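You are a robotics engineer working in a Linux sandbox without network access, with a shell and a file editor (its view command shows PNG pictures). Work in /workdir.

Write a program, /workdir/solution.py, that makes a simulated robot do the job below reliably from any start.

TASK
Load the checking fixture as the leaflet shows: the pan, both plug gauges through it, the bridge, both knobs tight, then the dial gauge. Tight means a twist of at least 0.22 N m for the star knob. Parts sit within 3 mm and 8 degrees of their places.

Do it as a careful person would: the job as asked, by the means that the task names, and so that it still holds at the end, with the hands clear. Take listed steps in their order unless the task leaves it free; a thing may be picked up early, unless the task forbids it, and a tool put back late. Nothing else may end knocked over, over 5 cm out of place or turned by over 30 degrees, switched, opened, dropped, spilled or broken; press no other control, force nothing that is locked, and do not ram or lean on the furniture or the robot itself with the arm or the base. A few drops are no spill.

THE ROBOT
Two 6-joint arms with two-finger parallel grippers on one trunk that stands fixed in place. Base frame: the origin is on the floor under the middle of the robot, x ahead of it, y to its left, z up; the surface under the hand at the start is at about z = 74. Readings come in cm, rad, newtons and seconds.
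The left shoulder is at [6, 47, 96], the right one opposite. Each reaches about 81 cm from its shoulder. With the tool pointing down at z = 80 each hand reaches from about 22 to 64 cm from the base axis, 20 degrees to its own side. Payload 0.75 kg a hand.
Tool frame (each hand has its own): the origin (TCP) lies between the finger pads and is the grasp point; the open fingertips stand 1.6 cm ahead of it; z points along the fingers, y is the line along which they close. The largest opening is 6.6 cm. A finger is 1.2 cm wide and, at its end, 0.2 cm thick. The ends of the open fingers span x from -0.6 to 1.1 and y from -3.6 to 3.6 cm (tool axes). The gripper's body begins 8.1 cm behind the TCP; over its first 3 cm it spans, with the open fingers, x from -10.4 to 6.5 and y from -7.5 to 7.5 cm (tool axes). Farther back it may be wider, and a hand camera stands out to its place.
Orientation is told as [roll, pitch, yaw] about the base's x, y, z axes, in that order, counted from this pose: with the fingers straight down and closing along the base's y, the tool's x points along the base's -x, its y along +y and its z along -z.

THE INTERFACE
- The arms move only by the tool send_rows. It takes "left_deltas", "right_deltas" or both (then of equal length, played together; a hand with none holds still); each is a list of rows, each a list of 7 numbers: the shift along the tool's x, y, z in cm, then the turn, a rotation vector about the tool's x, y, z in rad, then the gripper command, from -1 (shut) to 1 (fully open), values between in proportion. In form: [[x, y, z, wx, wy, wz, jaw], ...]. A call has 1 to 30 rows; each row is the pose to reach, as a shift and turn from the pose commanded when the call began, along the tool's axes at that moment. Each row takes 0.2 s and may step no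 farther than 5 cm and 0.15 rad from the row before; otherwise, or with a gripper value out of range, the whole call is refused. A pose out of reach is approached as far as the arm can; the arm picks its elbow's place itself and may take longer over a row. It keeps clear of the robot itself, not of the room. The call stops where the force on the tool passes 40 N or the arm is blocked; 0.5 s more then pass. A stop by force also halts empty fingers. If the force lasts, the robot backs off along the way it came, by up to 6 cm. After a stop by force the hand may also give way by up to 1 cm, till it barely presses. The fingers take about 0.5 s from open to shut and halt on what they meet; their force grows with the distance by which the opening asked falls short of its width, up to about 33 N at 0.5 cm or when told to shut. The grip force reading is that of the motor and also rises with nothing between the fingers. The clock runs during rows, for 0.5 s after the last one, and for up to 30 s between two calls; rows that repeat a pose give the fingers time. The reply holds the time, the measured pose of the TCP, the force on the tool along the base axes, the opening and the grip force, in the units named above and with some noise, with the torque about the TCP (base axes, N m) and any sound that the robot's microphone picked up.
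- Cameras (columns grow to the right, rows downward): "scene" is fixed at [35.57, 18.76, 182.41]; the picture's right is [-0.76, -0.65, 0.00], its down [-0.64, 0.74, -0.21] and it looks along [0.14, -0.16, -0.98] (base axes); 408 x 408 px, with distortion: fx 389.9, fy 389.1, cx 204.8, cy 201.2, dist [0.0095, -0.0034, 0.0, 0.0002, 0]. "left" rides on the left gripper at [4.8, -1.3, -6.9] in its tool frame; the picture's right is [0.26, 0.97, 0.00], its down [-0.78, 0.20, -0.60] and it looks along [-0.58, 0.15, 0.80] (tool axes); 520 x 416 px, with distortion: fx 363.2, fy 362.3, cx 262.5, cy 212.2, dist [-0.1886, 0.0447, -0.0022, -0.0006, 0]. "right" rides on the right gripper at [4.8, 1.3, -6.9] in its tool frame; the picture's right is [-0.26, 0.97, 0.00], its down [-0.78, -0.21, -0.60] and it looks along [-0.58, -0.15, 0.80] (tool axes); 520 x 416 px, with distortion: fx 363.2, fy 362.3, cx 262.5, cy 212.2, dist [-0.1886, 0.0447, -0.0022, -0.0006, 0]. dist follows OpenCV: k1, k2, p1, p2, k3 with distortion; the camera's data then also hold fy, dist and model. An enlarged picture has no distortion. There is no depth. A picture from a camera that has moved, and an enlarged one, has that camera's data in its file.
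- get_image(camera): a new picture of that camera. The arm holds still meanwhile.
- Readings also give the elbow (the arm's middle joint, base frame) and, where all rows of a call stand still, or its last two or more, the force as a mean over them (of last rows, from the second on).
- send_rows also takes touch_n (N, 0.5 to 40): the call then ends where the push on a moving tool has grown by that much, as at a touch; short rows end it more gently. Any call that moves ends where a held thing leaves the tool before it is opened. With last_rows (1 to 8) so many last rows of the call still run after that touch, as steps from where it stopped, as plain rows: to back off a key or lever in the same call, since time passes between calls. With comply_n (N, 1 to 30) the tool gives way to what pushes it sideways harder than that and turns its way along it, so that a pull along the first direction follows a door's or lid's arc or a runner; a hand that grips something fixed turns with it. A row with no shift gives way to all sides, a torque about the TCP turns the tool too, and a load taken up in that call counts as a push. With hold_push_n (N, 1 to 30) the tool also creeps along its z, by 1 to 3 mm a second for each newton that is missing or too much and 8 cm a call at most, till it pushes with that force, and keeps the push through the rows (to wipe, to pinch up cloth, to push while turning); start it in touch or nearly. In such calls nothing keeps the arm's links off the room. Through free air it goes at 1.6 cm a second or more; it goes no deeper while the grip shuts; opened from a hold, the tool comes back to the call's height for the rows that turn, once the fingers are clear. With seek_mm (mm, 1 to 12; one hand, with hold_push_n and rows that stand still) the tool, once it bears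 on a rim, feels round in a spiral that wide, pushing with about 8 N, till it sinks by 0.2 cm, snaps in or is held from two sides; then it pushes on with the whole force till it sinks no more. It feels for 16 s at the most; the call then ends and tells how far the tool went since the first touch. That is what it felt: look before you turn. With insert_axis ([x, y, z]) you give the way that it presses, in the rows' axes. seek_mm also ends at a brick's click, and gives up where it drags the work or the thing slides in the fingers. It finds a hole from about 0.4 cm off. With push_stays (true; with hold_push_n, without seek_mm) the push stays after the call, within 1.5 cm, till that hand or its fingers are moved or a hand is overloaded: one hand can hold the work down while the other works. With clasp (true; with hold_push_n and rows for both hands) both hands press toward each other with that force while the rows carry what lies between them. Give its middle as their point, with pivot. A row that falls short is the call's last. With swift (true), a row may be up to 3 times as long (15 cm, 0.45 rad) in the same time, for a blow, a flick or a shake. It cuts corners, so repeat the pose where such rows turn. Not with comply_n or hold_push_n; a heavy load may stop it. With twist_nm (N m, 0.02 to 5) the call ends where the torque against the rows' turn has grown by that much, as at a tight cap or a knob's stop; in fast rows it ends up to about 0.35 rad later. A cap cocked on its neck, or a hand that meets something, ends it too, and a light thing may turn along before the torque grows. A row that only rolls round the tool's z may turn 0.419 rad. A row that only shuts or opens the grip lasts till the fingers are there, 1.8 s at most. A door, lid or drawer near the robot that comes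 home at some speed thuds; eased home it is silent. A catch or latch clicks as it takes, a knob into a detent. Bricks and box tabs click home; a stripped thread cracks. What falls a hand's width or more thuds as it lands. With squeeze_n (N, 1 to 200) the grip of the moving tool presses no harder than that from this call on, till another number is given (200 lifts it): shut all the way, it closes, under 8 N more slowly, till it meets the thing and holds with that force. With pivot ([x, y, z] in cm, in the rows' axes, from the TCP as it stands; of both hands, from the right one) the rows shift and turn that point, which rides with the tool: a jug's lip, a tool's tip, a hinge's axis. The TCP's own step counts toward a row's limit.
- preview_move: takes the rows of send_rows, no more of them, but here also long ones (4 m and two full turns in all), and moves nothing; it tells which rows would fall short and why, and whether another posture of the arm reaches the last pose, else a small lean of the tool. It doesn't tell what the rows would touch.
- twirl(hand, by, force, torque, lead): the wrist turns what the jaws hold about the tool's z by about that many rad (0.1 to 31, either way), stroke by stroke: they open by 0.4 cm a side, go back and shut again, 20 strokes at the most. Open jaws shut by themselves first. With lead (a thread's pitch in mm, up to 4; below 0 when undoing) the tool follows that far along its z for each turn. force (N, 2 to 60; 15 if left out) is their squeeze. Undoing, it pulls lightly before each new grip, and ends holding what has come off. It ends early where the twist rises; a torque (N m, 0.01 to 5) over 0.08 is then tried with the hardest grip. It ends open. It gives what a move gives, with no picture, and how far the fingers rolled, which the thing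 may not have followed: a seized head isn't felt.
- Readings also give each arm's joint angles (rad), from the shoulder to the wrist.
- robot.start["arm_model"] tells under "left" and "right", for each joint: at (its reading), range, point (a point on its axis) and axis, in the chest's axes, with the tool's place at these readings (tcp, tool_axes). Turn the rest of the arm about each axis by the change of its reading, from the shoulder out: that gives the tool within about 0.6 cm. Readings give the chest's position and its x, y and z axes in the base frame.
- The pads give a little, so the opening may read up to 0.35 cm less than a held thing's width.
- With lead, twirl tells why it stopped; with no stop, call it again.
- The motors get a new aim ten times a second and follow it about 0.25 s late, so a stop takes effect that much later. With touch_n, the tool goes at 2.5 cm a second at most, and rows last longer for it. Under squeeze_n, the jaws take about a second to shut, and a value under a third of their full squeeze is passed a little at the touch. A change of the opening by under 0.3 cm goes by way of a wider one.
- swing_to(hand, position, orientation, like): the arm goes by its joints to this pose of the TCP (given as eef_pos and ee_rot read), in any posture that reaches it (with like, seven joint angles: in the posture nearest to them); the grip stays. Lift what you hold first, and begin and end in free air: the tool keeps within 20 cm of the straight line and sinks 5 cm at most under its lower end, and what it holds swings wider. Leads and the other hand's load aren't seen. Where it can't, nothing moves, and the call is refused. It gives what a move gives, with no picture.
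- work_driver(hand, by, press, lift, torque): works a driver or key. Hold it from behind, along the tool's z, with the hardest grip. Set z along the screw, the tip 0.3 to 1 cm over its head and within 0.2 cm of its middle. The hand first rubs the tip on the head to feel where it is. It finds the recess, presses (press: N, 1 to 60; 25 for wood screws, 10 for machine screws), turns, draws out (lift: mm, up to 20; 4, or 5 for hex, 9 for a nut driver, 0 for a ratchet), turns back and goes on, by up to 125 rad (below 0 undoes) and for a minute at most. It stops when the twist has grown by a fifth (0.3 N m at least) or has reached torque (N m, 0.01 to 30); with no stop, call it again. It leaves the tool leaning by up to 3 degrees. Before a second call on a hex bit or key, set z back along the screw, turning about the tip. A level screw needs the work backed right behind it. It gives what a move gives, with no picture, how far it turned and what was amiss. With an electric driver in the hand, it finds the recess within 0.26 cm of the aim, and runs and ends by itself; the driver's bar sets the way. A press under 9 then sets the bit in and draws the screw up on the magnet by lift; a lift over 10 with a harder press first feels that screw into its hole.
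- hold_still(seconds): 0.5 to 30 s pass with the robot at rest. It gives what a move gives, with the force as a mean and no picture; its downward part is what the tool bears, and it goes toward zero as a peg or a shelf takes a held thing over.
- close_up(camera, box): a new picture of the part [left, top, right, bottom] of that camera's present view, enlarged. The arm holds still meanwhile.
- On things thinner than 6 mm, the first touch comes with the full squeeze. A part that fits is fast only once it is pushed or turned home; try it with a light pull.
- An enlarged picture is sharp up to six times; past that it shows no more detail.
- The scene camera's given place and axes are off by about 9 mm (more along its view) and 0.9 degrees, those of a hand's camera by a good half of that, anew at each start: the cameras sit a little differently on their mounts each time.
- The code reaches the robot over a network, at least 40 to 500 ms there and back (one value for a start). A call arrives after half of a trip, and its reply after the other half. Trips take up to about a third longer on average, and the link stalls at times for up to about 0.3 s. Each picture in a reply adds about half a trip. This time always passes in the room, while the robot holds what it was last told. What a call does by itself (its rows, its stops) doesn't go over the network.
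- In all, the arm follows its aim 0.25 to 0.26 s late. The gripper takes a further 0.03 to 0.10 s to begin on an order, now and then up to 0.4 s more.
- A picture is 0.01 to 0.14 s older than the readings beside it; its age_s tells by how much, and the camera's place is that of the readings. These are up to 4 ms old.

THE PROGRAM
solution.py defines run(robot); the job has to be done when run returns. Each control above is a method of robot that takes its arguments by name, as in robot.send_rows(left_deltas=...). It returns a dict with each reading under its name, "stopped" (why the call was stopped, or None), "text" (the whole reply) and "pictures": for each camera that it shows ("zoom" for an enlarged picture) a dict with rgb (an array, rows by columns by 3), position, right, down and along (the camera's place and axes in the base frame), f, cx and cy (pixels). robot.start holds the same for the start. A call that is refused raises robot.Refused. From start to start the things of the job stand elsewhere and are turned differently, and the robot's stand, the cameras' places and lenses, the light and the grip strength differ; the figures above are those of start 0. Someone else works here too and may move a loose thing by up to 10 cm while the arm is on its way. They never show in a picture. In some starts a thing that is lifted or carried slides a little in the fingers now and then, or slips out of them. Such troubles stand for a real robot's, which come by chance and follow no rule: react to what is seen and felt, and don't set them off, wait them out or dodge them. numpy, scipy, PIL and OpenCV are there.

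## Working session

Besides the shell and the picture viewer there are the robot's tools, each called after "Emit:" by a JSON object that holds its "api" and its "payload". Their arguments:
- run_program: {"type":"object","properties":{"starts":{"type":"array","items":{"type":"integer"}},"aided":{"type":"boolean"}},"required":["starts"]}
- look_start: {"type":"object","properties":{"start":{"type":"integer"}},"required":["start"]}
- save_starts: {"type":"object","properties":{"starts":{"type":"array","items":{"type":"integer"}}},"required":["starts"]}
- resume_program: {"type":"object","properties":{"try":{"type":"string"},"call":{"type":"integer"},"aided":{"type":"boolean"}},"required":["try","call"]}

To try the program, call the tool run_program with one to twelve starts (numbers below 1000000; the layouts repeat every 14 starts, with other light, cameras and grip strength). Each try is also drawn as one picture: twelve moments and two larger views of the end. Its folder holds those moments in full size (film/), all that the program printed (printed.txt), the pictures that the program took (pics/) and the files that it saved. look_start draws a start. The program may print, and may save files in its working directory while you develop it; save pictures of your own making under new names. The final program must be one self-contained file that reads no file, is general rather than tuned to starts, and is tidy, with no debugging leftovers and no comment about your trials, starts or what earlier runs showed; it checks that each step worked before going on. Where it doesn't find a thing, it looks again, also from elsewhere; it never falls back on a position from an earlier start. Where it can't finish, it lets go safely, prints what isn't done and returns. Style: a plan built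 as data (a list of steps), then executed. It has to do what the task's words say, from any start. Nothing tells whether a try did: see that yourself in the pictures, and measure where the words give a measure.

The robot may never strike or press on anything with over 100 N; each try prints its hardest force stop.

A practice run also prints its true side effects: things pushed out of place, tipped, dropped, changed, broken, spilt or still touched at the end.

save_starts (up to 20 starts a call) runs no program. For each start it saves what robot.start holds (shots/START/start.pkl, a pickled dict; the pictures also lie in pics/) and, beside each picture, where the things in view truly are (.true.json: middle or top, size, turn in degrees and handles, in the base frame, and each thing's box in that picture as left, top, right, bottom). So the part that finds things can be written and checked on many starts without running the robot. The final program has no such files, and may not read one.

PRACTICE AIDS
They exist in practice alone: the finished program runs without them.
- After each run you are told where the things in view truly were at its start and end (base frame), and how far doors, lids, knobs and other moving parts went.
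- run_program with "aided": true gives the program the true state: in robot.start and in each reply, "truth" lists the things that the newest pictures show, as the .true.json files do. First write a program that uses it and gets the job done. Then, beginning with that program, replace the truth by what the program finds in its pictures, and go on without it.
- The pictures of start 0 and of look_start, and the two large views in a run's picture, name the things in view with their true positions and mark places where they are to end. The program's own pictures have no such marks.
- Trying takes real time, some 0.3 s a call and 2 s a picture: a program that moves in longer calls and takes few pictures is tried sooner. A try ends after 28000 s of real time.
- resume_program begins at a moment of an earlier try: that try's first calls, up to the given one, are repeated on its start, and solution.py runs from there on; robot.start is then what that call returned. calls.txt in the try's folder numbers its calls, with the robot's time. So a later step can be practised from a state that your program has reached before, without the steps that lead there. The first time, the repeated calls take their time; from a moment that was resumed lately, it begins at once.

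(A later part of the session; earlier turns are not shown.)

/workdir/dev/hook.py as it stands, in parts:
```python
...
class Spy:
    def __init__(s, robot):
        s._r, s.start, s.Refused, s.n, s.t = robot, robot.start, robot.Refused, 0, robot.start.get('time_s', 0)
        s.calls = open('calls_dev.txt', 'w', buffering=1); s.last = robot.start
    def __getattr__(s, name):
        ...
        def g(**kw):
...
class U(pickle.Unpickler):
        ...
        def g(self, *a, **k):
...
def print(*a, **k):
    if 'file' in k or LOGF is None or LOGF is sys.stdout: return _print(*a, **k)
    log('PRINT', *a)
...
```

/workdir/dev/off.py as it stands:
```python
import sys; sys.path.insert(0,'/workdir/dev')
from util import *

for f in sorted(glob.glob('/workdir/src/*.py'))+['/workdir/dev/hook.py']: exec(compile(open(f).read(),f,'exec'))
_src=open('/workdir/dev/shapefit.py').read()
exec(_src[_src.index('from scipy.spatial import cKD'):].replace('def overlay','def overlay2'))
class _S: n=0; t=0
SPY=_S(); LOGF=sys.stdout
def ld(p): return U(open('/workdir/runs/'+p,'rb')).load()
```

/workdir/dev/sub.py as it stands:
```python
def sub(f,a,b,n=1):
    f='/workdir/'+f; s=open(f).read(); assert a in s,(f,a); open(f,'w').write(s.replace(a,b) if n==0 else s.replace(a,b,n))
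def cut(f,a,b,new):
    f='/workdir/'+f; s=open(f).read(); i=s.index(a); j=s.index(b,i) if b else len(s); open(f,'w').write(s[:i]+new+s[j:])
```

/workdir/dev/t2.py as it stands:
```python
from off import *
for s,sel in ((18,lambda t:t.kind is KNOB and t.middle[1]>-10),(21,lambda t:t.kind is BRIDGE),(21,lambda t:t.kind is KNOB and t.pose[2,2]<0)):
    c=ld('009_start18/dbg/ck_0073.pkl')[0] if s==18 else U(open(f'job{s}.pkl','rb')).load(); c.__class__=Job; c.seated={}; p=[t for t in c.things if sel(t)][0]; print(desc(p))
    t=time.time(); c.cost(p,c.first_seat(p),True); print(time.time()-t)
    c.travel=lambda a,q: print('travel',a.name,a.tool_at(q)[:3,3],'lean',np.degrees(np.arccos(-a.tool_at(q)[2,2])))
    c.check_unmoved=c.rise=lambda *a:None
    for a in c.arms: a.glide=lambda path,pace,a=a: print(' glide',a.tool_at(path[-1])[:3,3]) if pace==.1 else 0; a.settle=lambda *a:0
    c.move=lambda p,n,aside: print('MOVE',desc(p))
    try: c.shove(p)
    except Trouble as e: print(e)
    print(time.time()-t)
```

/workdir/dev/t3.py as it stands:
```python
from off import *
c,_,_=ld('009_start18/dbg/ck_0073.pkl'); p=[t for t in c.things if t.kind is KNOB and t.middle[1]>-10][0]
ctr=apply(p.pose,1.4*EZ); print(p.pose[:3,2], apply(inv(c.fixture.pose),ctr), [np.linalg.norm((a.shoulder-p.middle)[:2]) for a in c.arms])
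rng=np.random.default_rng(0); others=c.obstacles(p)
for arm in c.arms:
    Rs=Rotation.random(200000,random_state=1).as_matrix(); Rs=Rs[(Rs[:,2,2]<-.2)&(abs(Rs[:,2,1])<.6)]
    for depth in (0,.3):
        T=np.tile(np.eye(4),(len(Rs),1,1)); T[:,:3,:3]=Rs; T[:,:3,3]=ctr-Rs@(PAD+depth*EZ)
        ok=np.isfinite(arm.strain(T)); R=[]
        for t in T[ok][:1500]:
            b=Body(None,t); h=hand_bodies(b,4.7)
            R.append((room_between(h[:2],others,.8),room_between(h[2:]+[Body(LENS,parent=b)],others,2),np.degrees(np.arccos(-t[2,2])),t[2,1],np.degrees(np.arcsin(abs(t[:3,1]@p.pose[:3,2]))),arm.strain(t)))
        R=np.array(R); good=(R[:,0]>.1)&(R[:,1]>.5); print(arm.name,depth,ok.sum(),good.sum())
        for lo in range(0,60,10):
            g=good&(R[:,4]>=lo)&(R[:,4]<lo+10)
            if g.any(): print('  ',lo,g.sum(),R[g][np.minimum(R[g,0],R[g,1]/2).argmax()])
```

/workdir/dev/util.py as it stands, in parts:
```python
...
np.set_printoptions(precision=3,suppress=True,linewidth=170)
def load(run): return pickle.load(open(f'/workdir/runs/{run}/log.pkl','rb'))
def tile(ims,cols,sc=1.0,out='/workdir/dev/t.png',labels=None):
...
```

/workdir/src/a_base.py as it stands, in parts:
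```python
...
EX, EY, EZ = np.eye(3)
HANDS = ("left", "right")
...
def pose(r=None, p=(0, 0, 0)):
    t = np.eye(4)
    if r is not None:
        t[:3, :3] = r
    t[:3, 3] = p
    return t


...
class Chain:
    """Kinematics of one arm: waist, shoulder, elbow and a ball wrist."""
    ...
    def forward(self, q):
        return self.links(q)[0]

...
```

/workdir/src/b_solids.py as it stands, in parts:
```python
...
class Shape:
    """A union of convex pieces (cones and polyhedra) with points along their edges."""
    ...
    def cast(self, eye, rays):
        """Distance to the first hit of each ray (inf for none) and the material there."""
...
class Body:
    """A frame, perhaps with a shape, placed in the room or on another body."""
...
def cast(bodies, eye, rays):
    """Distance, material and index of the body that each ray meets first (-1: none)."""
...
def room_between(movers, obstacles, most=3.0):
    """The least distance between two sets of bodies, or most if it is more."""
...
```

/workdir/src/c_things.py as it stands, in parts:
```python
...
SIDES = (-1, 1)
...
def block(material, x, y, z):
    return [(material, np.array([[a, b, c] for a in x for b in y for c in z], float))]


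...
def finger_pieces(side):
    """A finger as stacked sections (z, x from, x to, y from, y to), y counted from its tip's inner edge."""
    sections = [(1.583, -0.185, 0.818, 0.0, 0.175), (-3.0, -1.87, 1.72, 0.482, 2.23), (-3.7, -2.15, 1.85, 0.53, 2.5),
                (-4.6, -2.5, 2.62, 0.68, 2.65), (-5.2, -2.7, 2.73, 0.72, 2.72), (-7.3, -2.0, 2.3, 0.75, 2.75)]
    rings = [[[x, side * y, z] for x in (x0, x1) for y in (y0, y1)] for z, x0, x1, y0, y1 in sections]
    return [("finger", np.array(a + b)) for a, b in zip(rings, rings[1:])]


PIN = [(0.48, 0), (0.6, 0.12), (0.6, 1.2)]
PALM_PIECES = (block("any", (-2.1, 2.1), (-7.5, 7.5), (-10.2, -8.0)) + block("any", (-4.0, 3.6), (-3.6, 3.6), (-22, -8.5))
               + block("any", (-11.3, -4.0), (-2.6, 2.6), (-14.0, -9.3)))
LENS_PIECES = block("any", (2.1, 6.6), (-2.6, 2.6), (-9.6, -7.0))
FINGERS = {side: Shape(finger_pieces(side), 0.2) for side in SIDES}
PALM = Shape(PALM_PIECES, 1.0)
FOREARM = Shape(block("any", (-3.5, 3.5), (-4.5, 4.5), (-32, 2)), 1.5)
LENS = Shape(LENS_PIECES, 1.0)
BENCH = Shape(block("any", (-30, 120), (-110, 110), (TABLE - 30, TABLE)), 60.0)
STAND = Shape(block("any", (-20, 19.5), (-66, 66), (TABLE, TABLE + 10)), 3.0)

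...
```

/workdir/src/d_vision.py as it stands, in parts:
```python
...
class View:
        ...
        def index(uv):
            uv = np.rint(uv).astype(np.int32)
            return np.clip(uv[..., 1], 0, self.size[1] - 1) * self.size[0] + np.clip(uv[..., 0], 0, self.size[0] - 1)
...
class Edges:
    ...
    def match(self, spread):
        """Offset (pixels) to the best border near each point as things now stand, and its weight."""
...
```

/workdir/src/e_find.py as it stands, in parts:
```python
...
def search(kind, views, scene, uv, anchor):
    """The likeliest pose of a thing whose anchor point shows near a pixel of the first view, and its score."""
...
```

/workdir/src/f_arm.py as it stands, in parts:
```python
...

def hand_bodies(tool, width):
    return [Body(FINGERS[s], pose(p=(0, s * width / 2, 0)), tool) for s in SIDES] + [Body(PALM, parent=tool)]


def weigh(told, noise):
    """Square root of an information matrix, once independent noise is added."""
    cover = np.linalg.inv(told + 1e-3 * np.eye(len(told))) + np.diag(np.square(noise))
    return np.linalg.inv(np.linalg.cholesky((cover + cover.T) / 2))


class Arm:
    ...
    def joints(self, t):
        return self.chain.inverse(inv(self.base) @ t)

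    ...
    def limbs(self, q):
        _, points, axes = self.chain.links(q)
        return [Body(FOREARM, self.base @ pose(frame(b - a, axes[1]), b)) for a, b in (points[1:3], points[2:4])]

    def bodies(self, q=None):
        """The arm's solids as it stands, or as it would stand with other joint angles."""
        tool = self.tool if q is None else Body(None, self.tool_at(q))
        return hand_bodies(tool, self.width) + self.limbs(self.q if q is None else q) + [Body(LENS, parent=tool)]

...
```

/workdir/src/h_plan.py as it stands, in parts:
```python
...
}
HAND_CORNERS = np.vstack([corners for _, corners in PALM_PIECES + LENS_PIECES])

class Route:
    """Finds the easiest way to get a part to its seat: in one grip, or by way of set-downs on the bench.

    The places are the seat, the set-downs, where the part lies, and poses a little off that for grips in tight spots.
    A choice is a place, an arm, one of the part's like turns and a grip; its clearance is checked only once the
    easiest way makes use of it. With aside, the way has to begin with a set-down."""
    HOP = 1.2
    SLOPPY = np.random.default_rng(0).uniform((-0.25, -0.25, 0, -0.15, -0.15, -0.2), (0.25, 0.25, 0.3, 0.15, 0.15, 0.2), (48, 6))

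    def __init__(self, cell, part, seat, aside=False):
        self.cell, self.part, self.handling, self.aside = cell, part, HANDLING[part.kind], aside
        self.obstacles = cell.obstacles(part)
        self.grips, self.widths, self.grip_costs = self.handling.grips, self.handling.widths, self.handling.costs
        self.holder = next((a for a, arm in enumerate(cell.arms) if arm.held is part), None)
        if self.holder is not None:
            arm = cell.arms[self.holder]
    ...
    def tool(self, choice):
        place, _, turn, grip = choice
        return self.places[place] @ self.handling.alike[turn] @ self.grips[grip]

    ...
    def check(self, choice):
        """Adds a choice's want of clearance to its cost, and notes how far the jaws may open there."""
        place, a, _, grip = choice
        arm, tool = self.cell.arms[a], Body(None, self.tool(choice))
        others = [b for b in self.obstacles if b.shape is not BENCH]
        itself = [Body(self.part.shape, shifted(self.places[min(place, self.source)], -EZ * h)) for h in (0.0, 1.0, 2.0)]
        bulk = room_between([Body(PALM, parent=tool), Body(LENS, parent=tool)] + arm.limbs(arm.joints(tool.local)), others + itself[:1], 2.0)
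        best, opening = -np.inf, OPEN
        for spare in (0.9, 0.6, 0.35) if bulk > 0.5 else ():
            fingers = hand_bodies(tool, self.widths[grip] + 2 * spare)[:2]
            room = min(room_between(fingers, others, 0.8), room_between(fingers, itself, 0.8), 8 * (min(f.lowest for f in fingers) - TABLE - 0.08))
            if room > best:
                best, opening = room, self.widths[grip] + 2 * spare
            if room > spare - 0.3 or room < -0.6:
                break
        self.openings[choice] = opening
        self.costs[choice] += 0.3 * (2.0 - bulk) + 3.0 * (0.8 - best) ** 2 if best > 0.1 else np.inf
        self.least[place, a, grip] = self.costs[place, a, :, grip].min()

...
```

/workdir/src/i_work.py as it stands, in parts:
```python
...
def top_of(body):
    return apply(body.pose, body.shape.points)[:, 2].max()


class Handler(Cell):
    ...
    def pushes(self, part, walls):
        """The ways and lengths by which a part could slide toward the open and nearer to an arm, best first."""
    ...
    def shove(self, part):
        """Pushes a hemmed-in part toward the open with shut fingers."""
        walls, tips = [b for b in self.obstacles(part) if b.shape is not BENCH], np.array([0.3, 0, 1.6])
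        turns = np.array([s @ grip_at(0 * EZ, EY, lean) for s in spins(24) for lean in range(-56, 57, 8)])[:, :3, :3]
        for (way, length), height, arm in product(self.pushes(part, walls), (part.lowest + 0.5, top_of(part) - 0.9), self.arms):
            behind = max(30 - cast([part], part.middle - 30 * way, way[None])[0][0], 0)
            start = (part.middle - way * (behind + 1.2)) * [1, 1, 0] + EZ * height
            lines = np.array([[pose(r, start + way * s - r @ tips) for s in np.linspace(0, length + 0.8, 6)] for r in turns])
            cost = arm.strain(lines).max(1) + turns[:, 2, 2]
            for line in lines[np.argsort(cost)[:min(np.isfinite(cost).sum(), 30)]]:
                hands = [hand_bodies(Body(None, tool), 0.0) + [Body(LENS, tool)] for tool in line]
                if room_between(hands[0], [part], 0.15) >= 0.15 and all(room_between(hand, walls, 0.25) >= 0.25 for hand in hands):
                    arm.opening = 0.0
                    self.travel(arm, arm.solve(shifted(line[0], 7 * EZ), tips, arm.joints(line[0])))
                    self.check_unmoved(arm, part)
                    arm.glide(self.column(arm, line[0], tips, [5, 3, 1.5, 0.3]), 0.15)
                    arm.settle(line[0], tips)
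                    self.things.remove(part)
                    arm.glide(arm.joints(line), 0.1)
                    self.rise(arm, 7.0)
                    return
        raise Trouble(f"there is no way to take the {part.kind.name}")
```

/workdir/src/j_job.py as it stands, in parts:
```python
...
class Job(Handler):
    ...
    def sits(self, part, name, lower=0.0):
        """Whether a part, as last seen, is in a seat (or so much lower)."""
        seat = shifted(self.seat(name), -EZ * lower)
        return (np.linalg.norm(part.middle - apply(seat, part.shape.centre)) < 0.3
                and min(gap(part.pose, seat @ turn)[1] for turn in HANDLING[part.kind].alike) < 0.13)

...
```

View /workdir/dev/t.png

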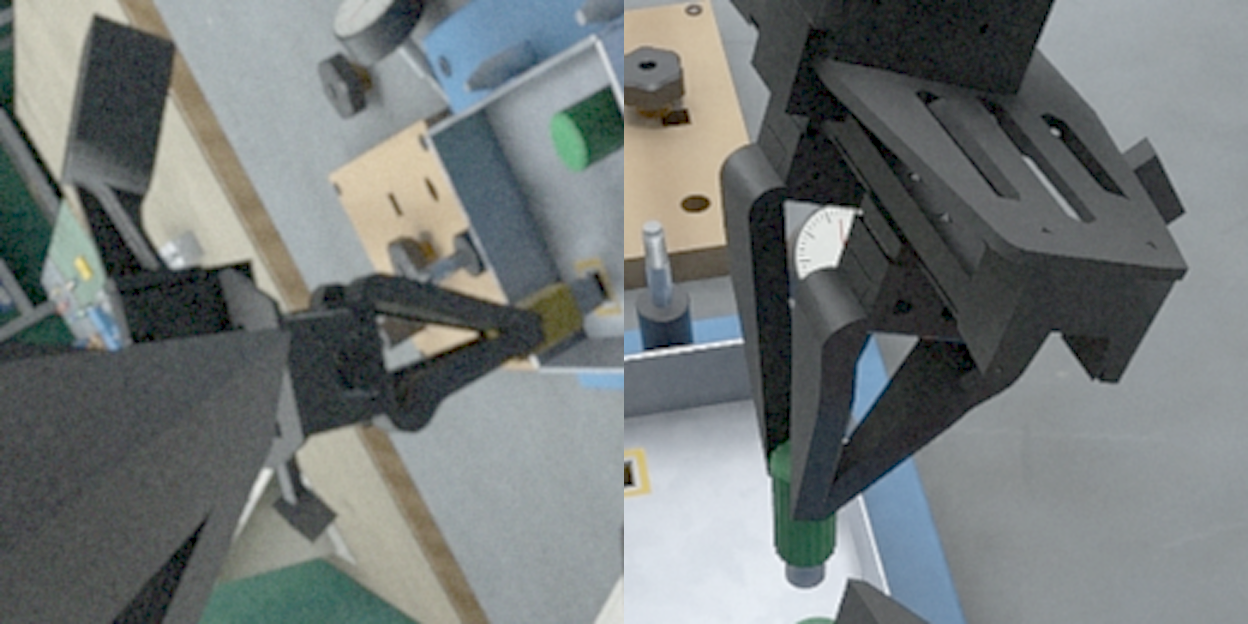

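```bash
cd /workdir && cat > /tmp/e.py <<'EOF'
from sub import *
cut('src/c_things.py','PALM_PIECES =','BENCH = ','''FINGERS = {side: Shape(finger_pieces(side), 0.2) for side in SIDES}
PALM = Shape(block("any", (-2.1, 2.1), (-7.5, 7.5), (-10.2, -8.0)) + block("any", (-4.0, 3.6), (-3.6, 3.6), (-22, -8.5))
             + block("any", (-11.3, -4.0), (-2.6, 2.6), (-14.0, -9.3)) + block("any", (2.1, 5.2), (-1.8, 1.8), (-8.9, -7.9)), 1.0)
LENS = Shape(block("any", (-1.5, 1.5), (-0.8, 0.8), (-2.1, -0.5)), 0.4)     # in the camera's frame
FOREARM = Shape(block("any", (-3.5, 3.5), (-4.5, 4.5), (-32, 2)), 1.5)
''')
cut('src/f_arm.py','def hand_bodies','def weigh','''def fingers_of(tool, width):
    return [Body(FINGERS[s], pose(p=(0, s * width / 2, 0)), tool) for s in SIDES]


''')
sub('src/f_arm.py','''        return hand_bodies(tool, self.width) + self.limbs(self.q if q is None else q) + [Body(LENS, parent=tool)]''',
'''        return fingers_of(tool, self.width) + self.bulk(tool) + self.limbs(self.q if q is None else q)''')
sub('src/f_arm.py','''    def bodies(self''','''    def bulk(self, tool):
        return [Body(PALM, parent=tool), Body(LENS, self.given_mount, tool)]

    def bodies(self''')
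sub('src/h_plan.py','HAND_CORNERS = np.vstack([corners for _, corners in PALM_PIECES + LENS_PIECES])','HAND_CORNERS = np.vstack([PALM.points[ConvexHull(PALM.points).vertices], (6.3, 0, -7.8)])')
sub('src/h_plan.py','room_between([Body(PALM, parent=tool), Body(LENS, parent=tool)] + arm.limbs(arm.joints(tool.local)), others + itself[:1], 2.0)',
 'room_between(arm.bulk(tool) + arm.limbs(arm.joints(tool.local)), self.obstacles + itself[:1], 2.0)')
sub('src/h_plan.py','hand_bodies(tool, self.widths[grip] + 2 * spare)[:2]','fingers_of(tool, self.widths[grip] + 2 * spare)')
sub('src/i_work.py','hand_bodies(Body(None, tool), 0.0) + [Body(LENS, tool)]','fingers_of(Body(None, tool), 0.0) + arm.bulk(Body(None, tool))')
sub('dev/t3.py','h=hand_bodies(b,4.7)','h=fingers_of(b,4.7)')
sub('dev/t3.py','h[2:]+[Body(LENS,parent=b)]','arm.bulk(b)')
sub('dev/t3.py',"good.sum())\n","good.sum(),(R[:,0]>.1).sum(),(R[:,1]>.5).sum())\n")
EOF
PYTHONPATH=dev python3 /tmp/e.py && grep -n "hand_bodies" src/* ; cd dev; OMP_NUM_THREADS=1 python3 t3.py; OMP_NUM_THREADS=1 python3 -c "
from off import *
print(len(HAND_CORNERS))"
```

```text
[ 0.69 -0.11  0.71] [9.97 0.57 1.59] [np.float64(73.27795149258819), np.float64(71.85963311890707)]
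left 0 35 0 0 0
left 0.3 335 0 2 1
right 0 1450 1 1 98
   10 1 [ 0.14  0.72 40.26  0.27 10.45  0.35]
right 0.3 1781 10 14 152
   0 5 [ 0.23  1.01 40.37  0.32  9.69  0.33]
   10 5 [ 0.21  0.92 40.26  0.27 10.45  0.31]
55
```

```bash
cd /workdir && cat > /tmp/e.py <<'EOF'
from sub import *
sub('src/h_plan.py','uniform((-0.25, -0.25, 0, -0.15, -0.15, -0.2), (0.25, 0.25, 0.3, 0.15, 0.15, 0.2), (48, 6))','uniform((-0.25, -0.25, 0.1, -0.12, -0.12, -0.3), (0.25, 0.25, 0.4, 0.12, 0.12, 0.3), (64, 6))')
sub('src/h_plan.py','3.0 * (0.8 - best) ** 2 if best > 0.1','4.0 * (0.8 - best) ** 2 if best > 0.05')
cut('src/i_work.py','        for (way, length), height, arm in product','            lines =','''        offsets = [0.0] + [side * part.shape.radius * share for share in (0.3, 0.6, 0.8) for side in SIDES if part.kind.flat]
        for (way, length), offset, height, arm in product(self.pushes(part, walls), offsets, (part.lowest + 0.5, top_of(part) - 0.9), self.arms):
            through = part.middle + offset * np.cross(EZ, way)
            behind = 30 - cast([part], through - 30 * way, way[None])[0][0]
            if not np.isfinite(behind):
                continue
            start = (through - way * (behind + 1.2)) * [1, 1, 0] + EZ * height
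''')
EOF
PYTHONPATH=dev python3 /tmp/e.py ; cd dev; sed -i 's/^    t=time.time(); c.cost/    if p.kind is BRIDGE: c.things=[t for t in c.things if t.kind is not PAN]\n    t=time.time(); c.cost/' t2.py; OMP_NUM_THREADS=1 python3 t2.py
```

```text
star k [64.04 -1.26 75.3 ] tilt 44.7
[0 0s] route star k 6.7 r@s56(64,-2) lean42 a80 o1.8 c3.4 > r@5(31,-3) lean5 a80 o1.8 c0.5 > l@5(31,-3) lean55 a30 o1.8 c0.8 > l@0(55,9) lean30 a30 o1.8 c0.3
1.268052339553833
there is no way to take the star knob
5.831963777542114
bridge [57.91 14.5  74.59] tilt 0.0
[0 0s] route bridge inf 
0.1529984474182129
travel left [44.9  14.01 83.05] lean 7.242630258029663
 glide [50.55 20.75 76.04]
4.185975551605225
star k [ 43.15 -37.21  75.07] tilt 176.9
[0 0s] route star k 6.7 r@s20(43,-38) lean41 a130 o1.8 c2.1 > r@50(55,-51) lean46 a130 o1.8 c1.0 > r@50(55,-52) lean35 a50 o1.8 c0.5 > r@0(54,9) lean50 a50 o1.8 c1.3
3.322354793548584
travel right [ 46.34 -38.19  82.96] lean 15.28522636980274
 glide [ 39.67 -37.03  75.96]
4.712530136108398
```

Emit:
{"api": "run_program", "payload": {"starts": [18,21,14,9,5,2,25,13], "aided": true}}

```text
start 18: the program ran to its end; ended at 1449 s after 903 calls; force stops 2, the hardest at 54 N; side effects: none; picture: runs/014_start18/film.png
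truly, at the start (base frame, cm): cover pan middle [43.9, 24.3, 75.4], turned 67.0 degrees; round plug gauge middle [36.4, 3.1, 76.2], turned -119.0 degrees; square plug gauge middle [44.7, -30.1, 76.2], turned -124.0 degrees; clamp bridge middle [57.9, 28.8, 74.6], turned -84.0 degrees; dial gauge middle [42.1, -14.8, 75.3], turned -35.0 degrees; star knob middle [61.7, -0.4, 75.2], turned -82.0 degrees; star knob middle [62.0, -33.0, 75.0], turned -145.0 degrees
truly, at the end (base frame, cm): cover pan middle [52.0, -1.0, 78.6], turned -90.0 degrees; round plug gauge middle [49.2, 3.5, 78.4], turned -18.0 degrees; square plug gauge middle [54.8, -5.5, 78.4], turned 90.0 degrees; clamp bridge middle [52.0, -1.0, 80.6], turned -90.0 degrees; dial gauge middle [42.1, -14.8, 75.3], turned -35.0 degrees; star knob middle [52.0, 9.6, 82.2], turned -6.0 degrees; star knob middle [52.0, -11.6, 82.2], turned -175.0 degrees
NOT DONE try the right knob again

start 21: the program ran to its end; ended at 1051 s after 604 calls; force stops 0; side effects: cf knob1 is still touched; picture: runs/014_start21/film.png
truly, at the start (base frame, cm): 
truly, at the end (base frame, cm): cover pan middle [52.0, -1.0, 78.6], turned -90.0 degrees; round plug gauge middle [49.2, 3.5, 78.4], turned -166.0 degrees; square plug gauge middle [54.8, -5.5, 78.4], turned 90.0 degrees; clamp bridge middle [52.0, -0.9, 80.7], turned -90.0 degrees; dial gauge middle [42.2, -32.3, 76.1], turned -32.0 degrees; star knob middle [52.0, 9.6, 82.2], turned 80.0 degrees; star knob middle [15.9, -66.5, 100.8], turned 11.0 degrees
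NOT DONE put the right knob on its stud

start 14: the program ran to its end; ended at 1934 s after 1021 calls; force stops 3, the hardest at 56 N; side effects: none; picture: runs/014_start14/film.png
truly, at the start (base frame, cm): cover pan middle [38.1, 19.7, 75.4], turned 51.0 degrees; round plug gauge middle [38.4, -17.1, 76.2], turned -150.0 degrees; square plug gauge middle [71.6, -21.3, 76.2], turned -119.0 degrees; clamp bridge middle [62.3, 34.4, 74.6], turned 80.0 degrees; dial gauge middle [59.0, -28.4, 77.7], turned 121.0 degrees; star knob middle [48.2, -31.8, 75.0], turned -22.0 degrees; star knob middle [48.8, -17.2, 75.0], turned -9.0 degrees
truly, at the end (base frame, cm): cover pan middle [57.0, 4.0, 78.6], turned -90.0 degrees; round plug gauge middle [54.2, 8.5, 78.4], turned -75.0 degrees; square plug gauge middle [59.8, -0.5, 78.4], turned -90.0 degrees; clamp bridge middle [57.0, 4.0, 80.6], turned 90.0 degrees; dial gauge middle [57.0, 4.1, 80.4], turned -99.0 degrees; star knob middle [57.0, 14.6, 82.2], turned 163.0 degrees; star knob middle [57.0, -6.6, 82.2], turned -76.0 degrees
ALL DONE

start 9: the program ran to its end; ended at 1132 s after 753 calls; force stops 0; side effects: none; picture: runs/014_start9/film.png
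truly, at the start (base frame, cm): cover pan middle [42.8, 24.4, 75.4], turned 73.0 degrees; round plug gauge middle [35.7, 2.1, 76.2], turned -125.0 degrees; square plug gauge middle [65.8, -29.8, 76.2], turned 75.0 degrees; clamp bridge middle [61.9, 36.3, 74.6], turned -86.0 degrees; dial gauge middle [38.2, -6.9, 77.0], turned -109.0 degrees; star knob middle [64.5, 9.9, 75.0], turned -102.0 degrees; star knob middle [46.9, -40.4, 75.2], turned -73.0 degrees
truly, at the end (base frame, cm): cover pan middle [52.0, -1.1, 78.6], turned -90.0 degrees; round plug gauge middle [49.2, 3.5, 78.4], turned -76.0 degrees; square plug gauge middle [54.8, -5.5, 78.4], turned 90.0 degrees; clamp bridge middle [52.0, -0.9, 80.6], turned -90.0 degrees; dial gauge middle [52.0, -0.9, 80.4], turned 149.0 degrees; star knob middle [52.0, 9.6, 82.2], turned -24.0 degrees; star knob middle [52.0, -11.6, 82.2], turned -60.0 degrees
ALL DONE

start 5: the program ran to its end; ended at 295 s after 157 calls; force stops 0; side effects: none; picture: runs/014_start5/film.png
truly, at the start (base frame, cm): cover pan middle [47.9, 23.6, 75.4], turned 60.0 degrees; round plug gauge middle [62.6, -32.8, 74.9], turned 95.0 degrees; square plug gauge middle [67.2, -25.0, 76.2], turned -20.0 degrees; clamp bridge middle [64.6, 9.3, 74.6], turned 84.0 degrees; dial gauge middle [39.5, -23.7, 75.3], turned 134.0 degrees; star knob middle [53.1, -34.0, 76.6], turned 133.0 degrees; star knob middle [47.2, -45.4, 75.2], turned -7.0 degrees
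truly, at the end (base frame, cm): cover pan middle [47.9, 23.6, 75.4], turned 60.0 degrees; round plug gauge middle [55.3, -56.1, 74.9], turned -180.0 degrees; square plug gauge middle [67.2, -25.0, 76.2], turned -20.0 degrees; clamp bridge middle [66.3, 9.2, 74.6], turned 86.0 degrees; dial gauge middle [39.5, -23.7, 75.3], turned 134.0 degrees; star knob middle [53.1, -34.0, 76.6], turned 133.0 degrees; star knob middle [47.2, -45.4, 75.2], turned -7.0 degrees
NOT DONE get all parts within reach

start 2: the program ran to its end; ended at 1855 s after 1154 calls; force stops 5, the hardest at 40 N; side effects: none; picture: runs/014_start2/film.png
truly, at the start (base frame, cm): cover pan middle [36.1, 15.0, 75.4], turned 77.0 degrees; round plug gauge middle [43.2, -28.3, 76.2], turned -104.0 degrees; square plug gauge middle [38.9, -34.8, 76.2], turned -29.0 degrees; clamp bridge middle [61.0, 29.8, 74.6], turned 7.0 degrees; dial gauge middle [56.0, -24.8, 76.1], turned -41.0 degrees; star knob middle [51.2, -33.7, 76.6], turned 4.0 degrees; star knob middle [61.4, -41.7, 75.6], turned 94.0 degrees
truly, at the end (base frame, cm): cover pan middle [52.0, -6.0, 78.6], turned -90.0 degrees; round plug gauge middle [49.2, -1.5, 78.4], turned -46.0 degrees; square plug gauge middle [54.8, -10.5, 78.4], turned 180.0 degrees; clamp bridge middle [52.0, -6.0, 80.6], turned -90.0 degrees; dial gauge middle [56.0, -24.8, 76.1], turned -41.0 degrees; star knob middle [52.0, 4.6, 82.2], turned 125.0 degrees; star knob middle [52.0, -16.6, 82.2], turned -35.0 degrees
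NOT DONE tighten the left knob

start 25: the program ran to its end; ended at 1068 s after 678 calls; force stops 0; side effects: none; picture: runs/014_start25/film.png
truly, at the start (base frame, cm): cover pan middle [37.3, 15.4, 75.4], turned -4.0 degrees; round plug gauge middle [38.9, -21.0, 76.2], turned 65.0 degrees; square plug gauge middle [64.2, -23.7, 76.2], turned 2.0 degrees; clamp bridge middle [42.7, -3.5, 74.6], turned 9.0 degrees; dial gauge middle [45.7, -43.7, 76.1], turned -91.0 degrees; star knob middle [41.2, -33.4, 75.0], turned -148.0 degrees
truly, at the end (base frame, cm): cover pan middle [52.0, -21.0, 78.6], turned -90.0 degrees; round plug gauge middle [49.2, -16.5, 78.4], turned 23.0 degrees; square plug gauge middle [54.8, -25.5, 78.4], turned 1.0 degrees; clamp bridge middle [52.0, -21.0, 80.6], turned 90.0 degrees; dial gauge middle [52.1, -20.9, 80.4], turned -36.0 degrees; star knob middle [52.0, -10.4, 82.2], turned -76.0 degrees; star knob middle [52.0, -31.6, 82.2], turned 132.0 degrees
ALL DONE

start 13: the program ran to its end; ended at 1383 s after 840 calls; force stops 0; side effects: none; picture: runs/014_start13/film.png
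truly, at the start (base frame, cm): cover pan middle [43.8, 27.4, 75.4], turned 112.0 degrees; round plug gauge middle [47.2, 8.8, 76.2], turned 146.0 degrees; square plug gauge middle [41.5, -5.4, 76.2], turned 8.0 degrees; clamp bridge middle [64.3, 40.0, 74.6], turned 59.0 degrees; dial gauge middle [58.4, -34.9, 76.1], turned -117.0 degrees; star knob middle [59.7, -23.9, 76.6], turned -73.0 degrees; star knob middle [68.7, -32.8, 75.0], turned -87.0 degrees
truly, at the end (base frame, cm): cover pan middle [57.0, 4.0, 78.6], turned -90.0 degrees; round plug gauge middle [54.2, 8.5, 78.4], turned 159.0 degrees; square plug gauge middle [59.8, -0.5, 78.4], turned 0.0 degrees; clamp bridge middle [57.0, 4.0, 80.6], turned -90.0 degrees; dial gauge middle [57.1, 4.0, 80.4], turned 160.0 degrees; star knob middle [57.0, 14.6, 82.2], turned -1.0 degrees; star knob middle [57.0, -6.6, 82.2], turned -172.0 degrees
ALL DONE
```

```bash
cd /workdir; awk 'NR%12==1' /tmp/mon.txt | cut -c1-90; grep "spin\|STEP.*knob\|stroke\|sits.*knob" runs/014_start25/log.txt | sed 's/lag5//; s/tips//' | cut -c1-170
```

```text
03:06:59 Mem: 3987 341 3529 13 340 3645 0.29 0.13 0.04 2/120 3678 1
03:12:59 Mem: 3987 1611 2136 13 465 2375 1.04 0.76 0.35 1/151 3827 17
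03:18:59 Mem: 3987 1441 2201 13 574 2545 0.37 0.55 0.40 1/146 3920 15
03:24:59 Mem: 3987 1482 2201 13 537 2504 0.28 0.48 0.43 3/147 4005 15
03:31:00 Mem: 3987 1029 2745 13 446 2957 0.16 0.32 0.38 2/135 4117 9
03:37:00 Mem: 3987 682 3257 13 281 3304 0.29 0.27 0.33 2/127 4220 5
03:43:00 Mem: 3987 369 3589 13 262 3618 0.11 0.20 0.27 1/119 4313 2
[328 504s] STEP put the left knob on its stud
[377 577s] sits left knob True [ 0.03  0.16 -0.29]
[378 579s] STEP run the left knob down
[378 579s] stroke right 300 [0. 0. 1.] lean [5. 5. 5.]
[432 683s] sits left knob True [-0.4   0.35 -0.35]
[433 686s] STEP put the right knob on its stud
[480 750s] sits right knob True [ 0.39  0.12 -0.16]
[481 752s] STEP tighten the right knob
[481 752s] stroke right 300 [0. 0. 1.] lean [0. 0. 0.]
[565 894s] sits right knob True [ 0.33  0.09 -0.87]
[566 898s] STEP tighten the left knob
[566 898s] stroke right 300 [0. 0. 1.] lean [4. 4. 4.]
[586 931s] sits left knob True [-0.02  0.32 -1.13]
[587 934s] STEP try the right knob again
[587 934s] stroke right 300 [0. 0. 1.] lean [0. 0. 0.]
[606 964s] sits right knob True [ 0.58  0.47 -0.74]
```

```bash
cd /workdir && cat > dev/tw.py <<'EOF'
from off import *
import re
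for run in sys.argv[1:]:
    D=f'/workdir/runs/{run}/'; c=ld(run+'/dbg/'+sorted(f for f in os.listdir(D+'dbg') if f.startswith('ck'))[0])[0]
    ev=[(int(l[1:].split()[0]),l.strip()[:130]) for l in open(D+'log.txt') if re.search('STEP.*(tighten|again|down|dial|stud$)|stroke|PRINT|  ! |sits.*knob',l)]
    n0=[n for n,l in ev if 'down' in l][0]; ev=[e for e in ev if e[0]>=n0]; last={}; print('=====',run); line=''; on=True
    for l in open(D+'calls_dev.txt'):
        m=re.match(r'(\d+) (\S+) send_rows (\w+) n(\d+) p(\[.*?\]) F(\[.*?\]) T(\[.*?\]) w(\S+) g(\S+) q(\[.*?\])',l)
        if not m or int(m[1])<n0: continue
        while ev and ev[0][0]<int(m[1]):
            if line: print('   ',line); line=''
            if 'STEP' in ev[0][1]: on='stud' not in ev[0][1] and 'dial' not in ev[0][1]
            print(ev.pop(0)[1])
        h=m[3]; q=np.array(eval(m[10]))[Chain.JOINTS]; z=c.arms[HANDS.index(h)].chain.forward(q)[:3,2]; T=np.array(eval(m[7])); w=float(m[8])
        d=abs(q[5]-last.get(h,q)[5]); last[h]=q
        if not on: continue
        if w<3.7: line+=f'{np.degrees(d):.0f}:{-T@z*100:.0f}' + (f'(w{w:.1f})' if w<3.1 else '')+' '
        elif line and not line.endswith('| '): line+='| '
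    print('   ',line)
    for e in ev: print(e[1])
EOF
cd dev; OMP_NUM_THREADS=1 python3 tw.py 014_start25 014_start9 014_start13 014_start18
```

```text
===== 014_start25
    0:-1(w2.1) 
[378 579s] STEP run the left knob down
[378 579s] stroke right 300 [0. 0. 1.] lean [5. 5. 5.]
    140:2(w2.1) | 0:-1 299:7 0:-7 | 0:-6 299:9 0:-6 | 0:-4 300:6 0:-3 | 0:0 299:7 0:-4 | 0:1 299:6 0:-3 | 0:8 300:3 0:1 | 0:5 215:10 0:-3 | 
[432 683s] sits left knob True [-0.4   0.35 -0.35]
    0:-3(w2.1) 
[433 686s] STEP put the right knob on its stud
[480 750s] sits right knob True [ 0.39  0.12 -0.16]
[481 752s] STEP tighten the right knob
[481 752s] stroke right 300 [0. 0. 1.] lean [0. 0. 0.]
    81:-1(w2.1) | 0:1 299:2 0:-2 | 0:2 299:9 0:2 | 0:3 299:6 0:-5 | 0:4 299:5 0:-6 | 0:2 299:4 0:-0 | 0:3 299:4 0:-4 | 0:3 25:6 25:5 25:6 25:4 25:8 25:11 25:8 25:8 25:5 19:6 19:8 19:12 19:7 0:9 | 0:3 25:6 25:7 25:11 24:18 24:40 24:64 25:81 0:-12 | 
[565 894s] sits right knob True [ 0.33  0.09 -0.87]
    0:1(w2.1) 
[566 898s] STEP tighten the left knob
[566 898s] stroke right 300 [0. 0. 1.] lean [4. 4. 4.]
    0:-4 24:30 24:44 25:45 0:5 | 
[586 931s] sits left knob True [-0.02  0.32 -1.13]
    0:1(w2.1) 
[587 934s] STEP try the right knob again
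[587 934s] stroke right 300 [0. 0. 1.] lean [0. 0. 0.]
    0:-2 23:45 26:18 24:46 25:50(w2.9) 0:5(w2.9) | 
[606 964s] sits right knob True [ 0.58  0.47 -0.74]
    0:-1(w2.1) 
[607 969s] STEP stand the dial gauge in the bridge
    
===== 014_start9
[383 548s] STEP run the left knob down
[383 548s] stroke left 290 [0. 0. 1.] lean [3. 3. 3.]
    0:3(w2.5) | 0:3 290:6 0:4 | 0:-1 289:3 0:2 | 0:3 289:2 0:6 | 0:-3 290:4 0:-5 | 0:-0 289:7 0:1 | 0:1 290:4 0:2 | 0:1 275:9 0:3 | 
[443 655s] sits left knob True [ 0.34  0.4  -0.48]
[444 659s] STEP put the right knob on its stud
[493 725s] sits right knob True [ 0.33 -0.03 -0.05]
[494 727s] STEP tighten the right knob
[494 727s] stroke right 290 [0. 0. 1.] lean [1. 1. 1.]
    0:-2 289:3 0:-8 | 0:3 290:8 0:2 | 0:-0 289:5 0:-8 | 0:5 290:5 0:0 | 0:6 289:0 0:-4 | 0:1 289:7 0:0 | 0:-1 25:7 25:7 25:7 25:6 24:4 25:5 25:7 25:4 25:3 24:6 25:8 18:2 0:1 | 0:2 25:5 25:5 25:5 25:5 24:6 25:7 25:5 24:7 25:12 23:49 25:34 17:76 0:-6 | 
[578 868s] sits right knob True [-0.33  0.15 -0.75]
[579 871s] STEP tighten the left knob
[579 871s] stroke left 290 [0. 0. 1.] lean [3. 3. 3.]
    0:3 23:33 25:28 24:30 24:47 25:51 0:4 | 
[600 908s] sits left knob True [ 0.17 -0.02  0.05]
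[601 913s] STEP try the right knob again
[601 913s] stroke right 290 [0. 0. 1.] lean [0. 0. 0.]
    0:-9 22:54 25:51 0:6 | 
[620 948s] sits right knob True [-0.13 -0.03 -0.24]
[621 951s] STEP stand the dial gauge in the bridge
[627 959s] PRINT Trying again: the dial gauge isn't where it was
    
===== 014_start13
[386 595s] STEP run the left knob down
[386 595s] stroke left 290 [0. 0. 1.] lean [6. 6. 6.]
    0:-1 289:7 0:-4 | 0:1 290:7 0:-5 | 0:5 290:6 0:-4 | 0:-1 289:6 0:-4 | 0:-0 289:5 0:2 | 0:3 289:8 0:-5 | 0:-2 275:9 0:-4 | 
[441 698s] sits left knob True [ 0.04  0.53 -0.31]
[442 702s] STEP put the right knob on its stud
[496 788s] sits right knob True [ 0.27 -0.08 -0.  ]
[497 790s] STEP tighten the right knob
[497 790s] stroke right 80 [0.41 0.   0.91] lean [28.76 30.   28.91]
    0:-4 109:22 0:16 | 0:11 108:18 0:5 | 0:-5 107:18 0:8 | 0:-7 107:30 0:1 | 0:-2 107:20 0:-0 | 0:-4 108:13 0:6 | 0:3 107:28 0:6 | 0:-12 107:17 0:1 | 0:-2 107:27 0:10 | 0:-4 108:6 0:5 | 0:-4 107:25 0:-1 | 0:-8 108:25 0:5 | 0:4 109:8 0:7 | 0:-7 108:20 0:6 | 0:-1 108:16 0:-2 | 0:1 108:26 0:0 | 0:2 107:12 0:-1 | 0:2 108:16 0:10 | 0:2 108:31 0:3 | 0:5 108:24 0:2 | 0:-3 109:20 0:6 | 0:-2 106:32 0:10 | 0:3 108:18 0:-2 | 0:3 108:24 0:6 | 0:-5 109:22 0:2 | 0:-0 29:14 28:19 28:18 23:16 0:-1 | 0:2 29:8 28:14 28:12 23:18 0:3 | 0:1 29:13 27:45 27:56 0:-4 | 
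[720 1188s] sits right knob True [ 0.1   0.14 -1.03]
[721 1193s] STEP tighten the left knob
[721 1193s] stroke left 290 [0. 0. 1.] lean [6. 6. 6.]
    0:-5 23:27 25:36 24:42 24:43 0:-7 | 
[741 1230s] sits left knob True [-0.49  0.05 -0.24]
[742 1235s] STEP try the right knob again
[742 1235s] stroke right 80 [0.41 0.   0.91] lean [28.76 30.   28.91]
    0:1 30:19 28:32 28:45 23:42 0:0 | 
[764 1276s] sits right knob True [-0.41 -0.31 -0.14]
[765 1279s] STEP stand the dial gauge in the bridge
    
===== 014_start18
[427 683s] STEP run the left knob down
[427 683s] stroke left 300 [0. 0. 1.] lean [5. 5. 5.]
    0:-1 299:2 0:-6 | 0:-5 299:4 0:-5 | 0:-8 299:6 0:-5 | 0:-3 299:8 0:-4 | 0:-5 299:8 0:-2 | 0:-1 299:6 0:-2 | 0:4 215:8 0:-11 | 
[508 819s] sits left knob True [ 0.47 -0.04  0.05]
[509 822s] STEP put the right knob on its stud
[556 885s] sits right knob True [ 0.28  0.15 -0.42]
[557 886s] STEP tighten the right knob
[557 886s] stroke right 300 [0. 0. 1.] lean [0. 0. 0.]
    0:4 299:4 0:-5 | 0:0 299:-1 0:-6 | 0:1 299:6 0:-2 | 0:2 299:6 0:-5 | 0:0 299:3 0:-3 | 0:-3 300:5 0:-7 | 0:-0 25:7 25:8 25:1 25:8 25:12 25:7 25:9 25:5 25:10 19:2 19:3 19:5 19:4 0:-10 | 0:-0 24:6 25:4 25:9 25:5 25:9 24:31 25:39 25:42 0:-1 | 
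[639 1025s] sits right knob True [-0.33 -0.21 -0.87]
[640 1028s] STEP tighten the left knob
[640 1028s] stroke left 300 [0. 0. 1.] lean [5. 5. 5.]
    0:-8 24:23 25:28 24:32 25:38 25:30 0:-4 | 
[660 1064s] sits left knob True [ 0.51 -0.19  0.13]
[661 1068s] STEP try the right knob again
[661 1068s] stroke right 300 [0. 0. 1.] lean [0. 0. 0.]
    0:0 24:18 25:15(w2.9) 25:-1(w0.0) 
[676 1099s]   ! send_rows stopped in row 4 (right hand): the held thing left the tool; the commanded pose is now the measured one 
    0:-3(w0.0) | 
[688 1115s] PRINT Trying again: the right knob isn't down on the bridge yet
[688 1115s] stroke right 300 [0. 0. 1.] lean [0. 0. 0.]
    0:-2 23:39 25:17 26:13(w0.0) 0:1(w0.0) 
[696 1131s]   ! send_rows stopped in row 1 (right hand): the held thing left the tool; the commanded pose is now the measured one 
[707 1146s] PRINT Trying again: the right knob isn't down on the bridge yet
[707 1146s] stroke right 300 [0. 0. 1.] lean [0. 0. 0.]
    0:-6 23:40 26:26(w2.9) 25:11(w1.9) 0:-3(w1.9) | 0:-8 24:28 25:34(w2.9) 26:10(w1.8) 0:-6(w1.7) | 0:-2 23:37 26:24(w2.9) 24:-4(w0.0) 
[736 1186s]   ! send_rows stopped in row 4 (right hand): the held thing left the tool; the commanded pose is now the measured one 
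    0:-2(w0.0) | 
[748 1202s] PRINT Trying again: the right knob isn't down on the bridge yet
[748 1202s] stroke right 300 [0. 0. 1.] lean [0. 0. 0.]
    0:-5 23:46 27:17(w2.8) 25:14(w1.9) 0:-13(w1.7) | 0:-3 24:21 25:12(w3.1) 25:25(w2.5) 0:6(w2.5) | 0:-1 24:14 25:18(w2.8) 25:-3(w0.0) 
[774 1243s]   ! send_rows stopped in row 4 (right hand): the held thing left the tool; the commanded pose is now the measured one 
    0:-1(w0.0) | 
[786 1258s] PRINT Trying again: the right knob isn't down on the bridge yet
[786 1258s] stroke right 300 [0. 0. 1.] lean [0. 0. 0.]
    0:-3 24:18 25:27 24:49 25:42 15:-11(w2.7) 
[795 1277s]   ! send_rows stopped in row 4 (right hand): the force on the tool passed its limit at 54 N (the readings are from aft
    0:-15(w2.7) | 
[807 1293s] PRINT Trying again: the right knob isn't down on the bridge yet
[807 1293s] stroke right 300 [0. 0. 1.] lean [0. 0. 0.]
    0:-6 24:20 25:18(w2.8) 24:38(w2.0) 0:7(w0.2) | 1:-25(w2.3) | 
[839 1341s] PRINT Trying again: the right knob isn't down on the bridge yet
[839 1341s] stroke right 300 [0. 0. 1.] lean [0. 0. 0.]
    0:-3 24:28 25:17(w2.9) 25:30(w2.0) 0:2(w0.0) 
[849 1362s]   ! send_rows stopped in row 1 (right hand): the held thing left the tool; the commanded pose is now the measured one 
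[860 1375s] PRINT Trying again: the right knob isn't down on the bridge yet
[860 1375s] stroke right 300 [0. 0. 1.] lean [0. 0. 0.]
    0:-3 24:16 25:19(w2.9) 25:31(w2.3) 0:-4(w2.3) | 0:-4 23:42 27:1(w3.0) 23:58(w3.0) 27:21(w1.9) 0:0(w0.0) | 
[883 1413s]   ! send_rows stopped in row 6 (right hand): the force on the tool passed its limit at 47 N (the readings are from aft
    1:1(w0.0) | 
[901 1435s] PRINT Trying again: the right knob isn't down on the bridge yet
    
```

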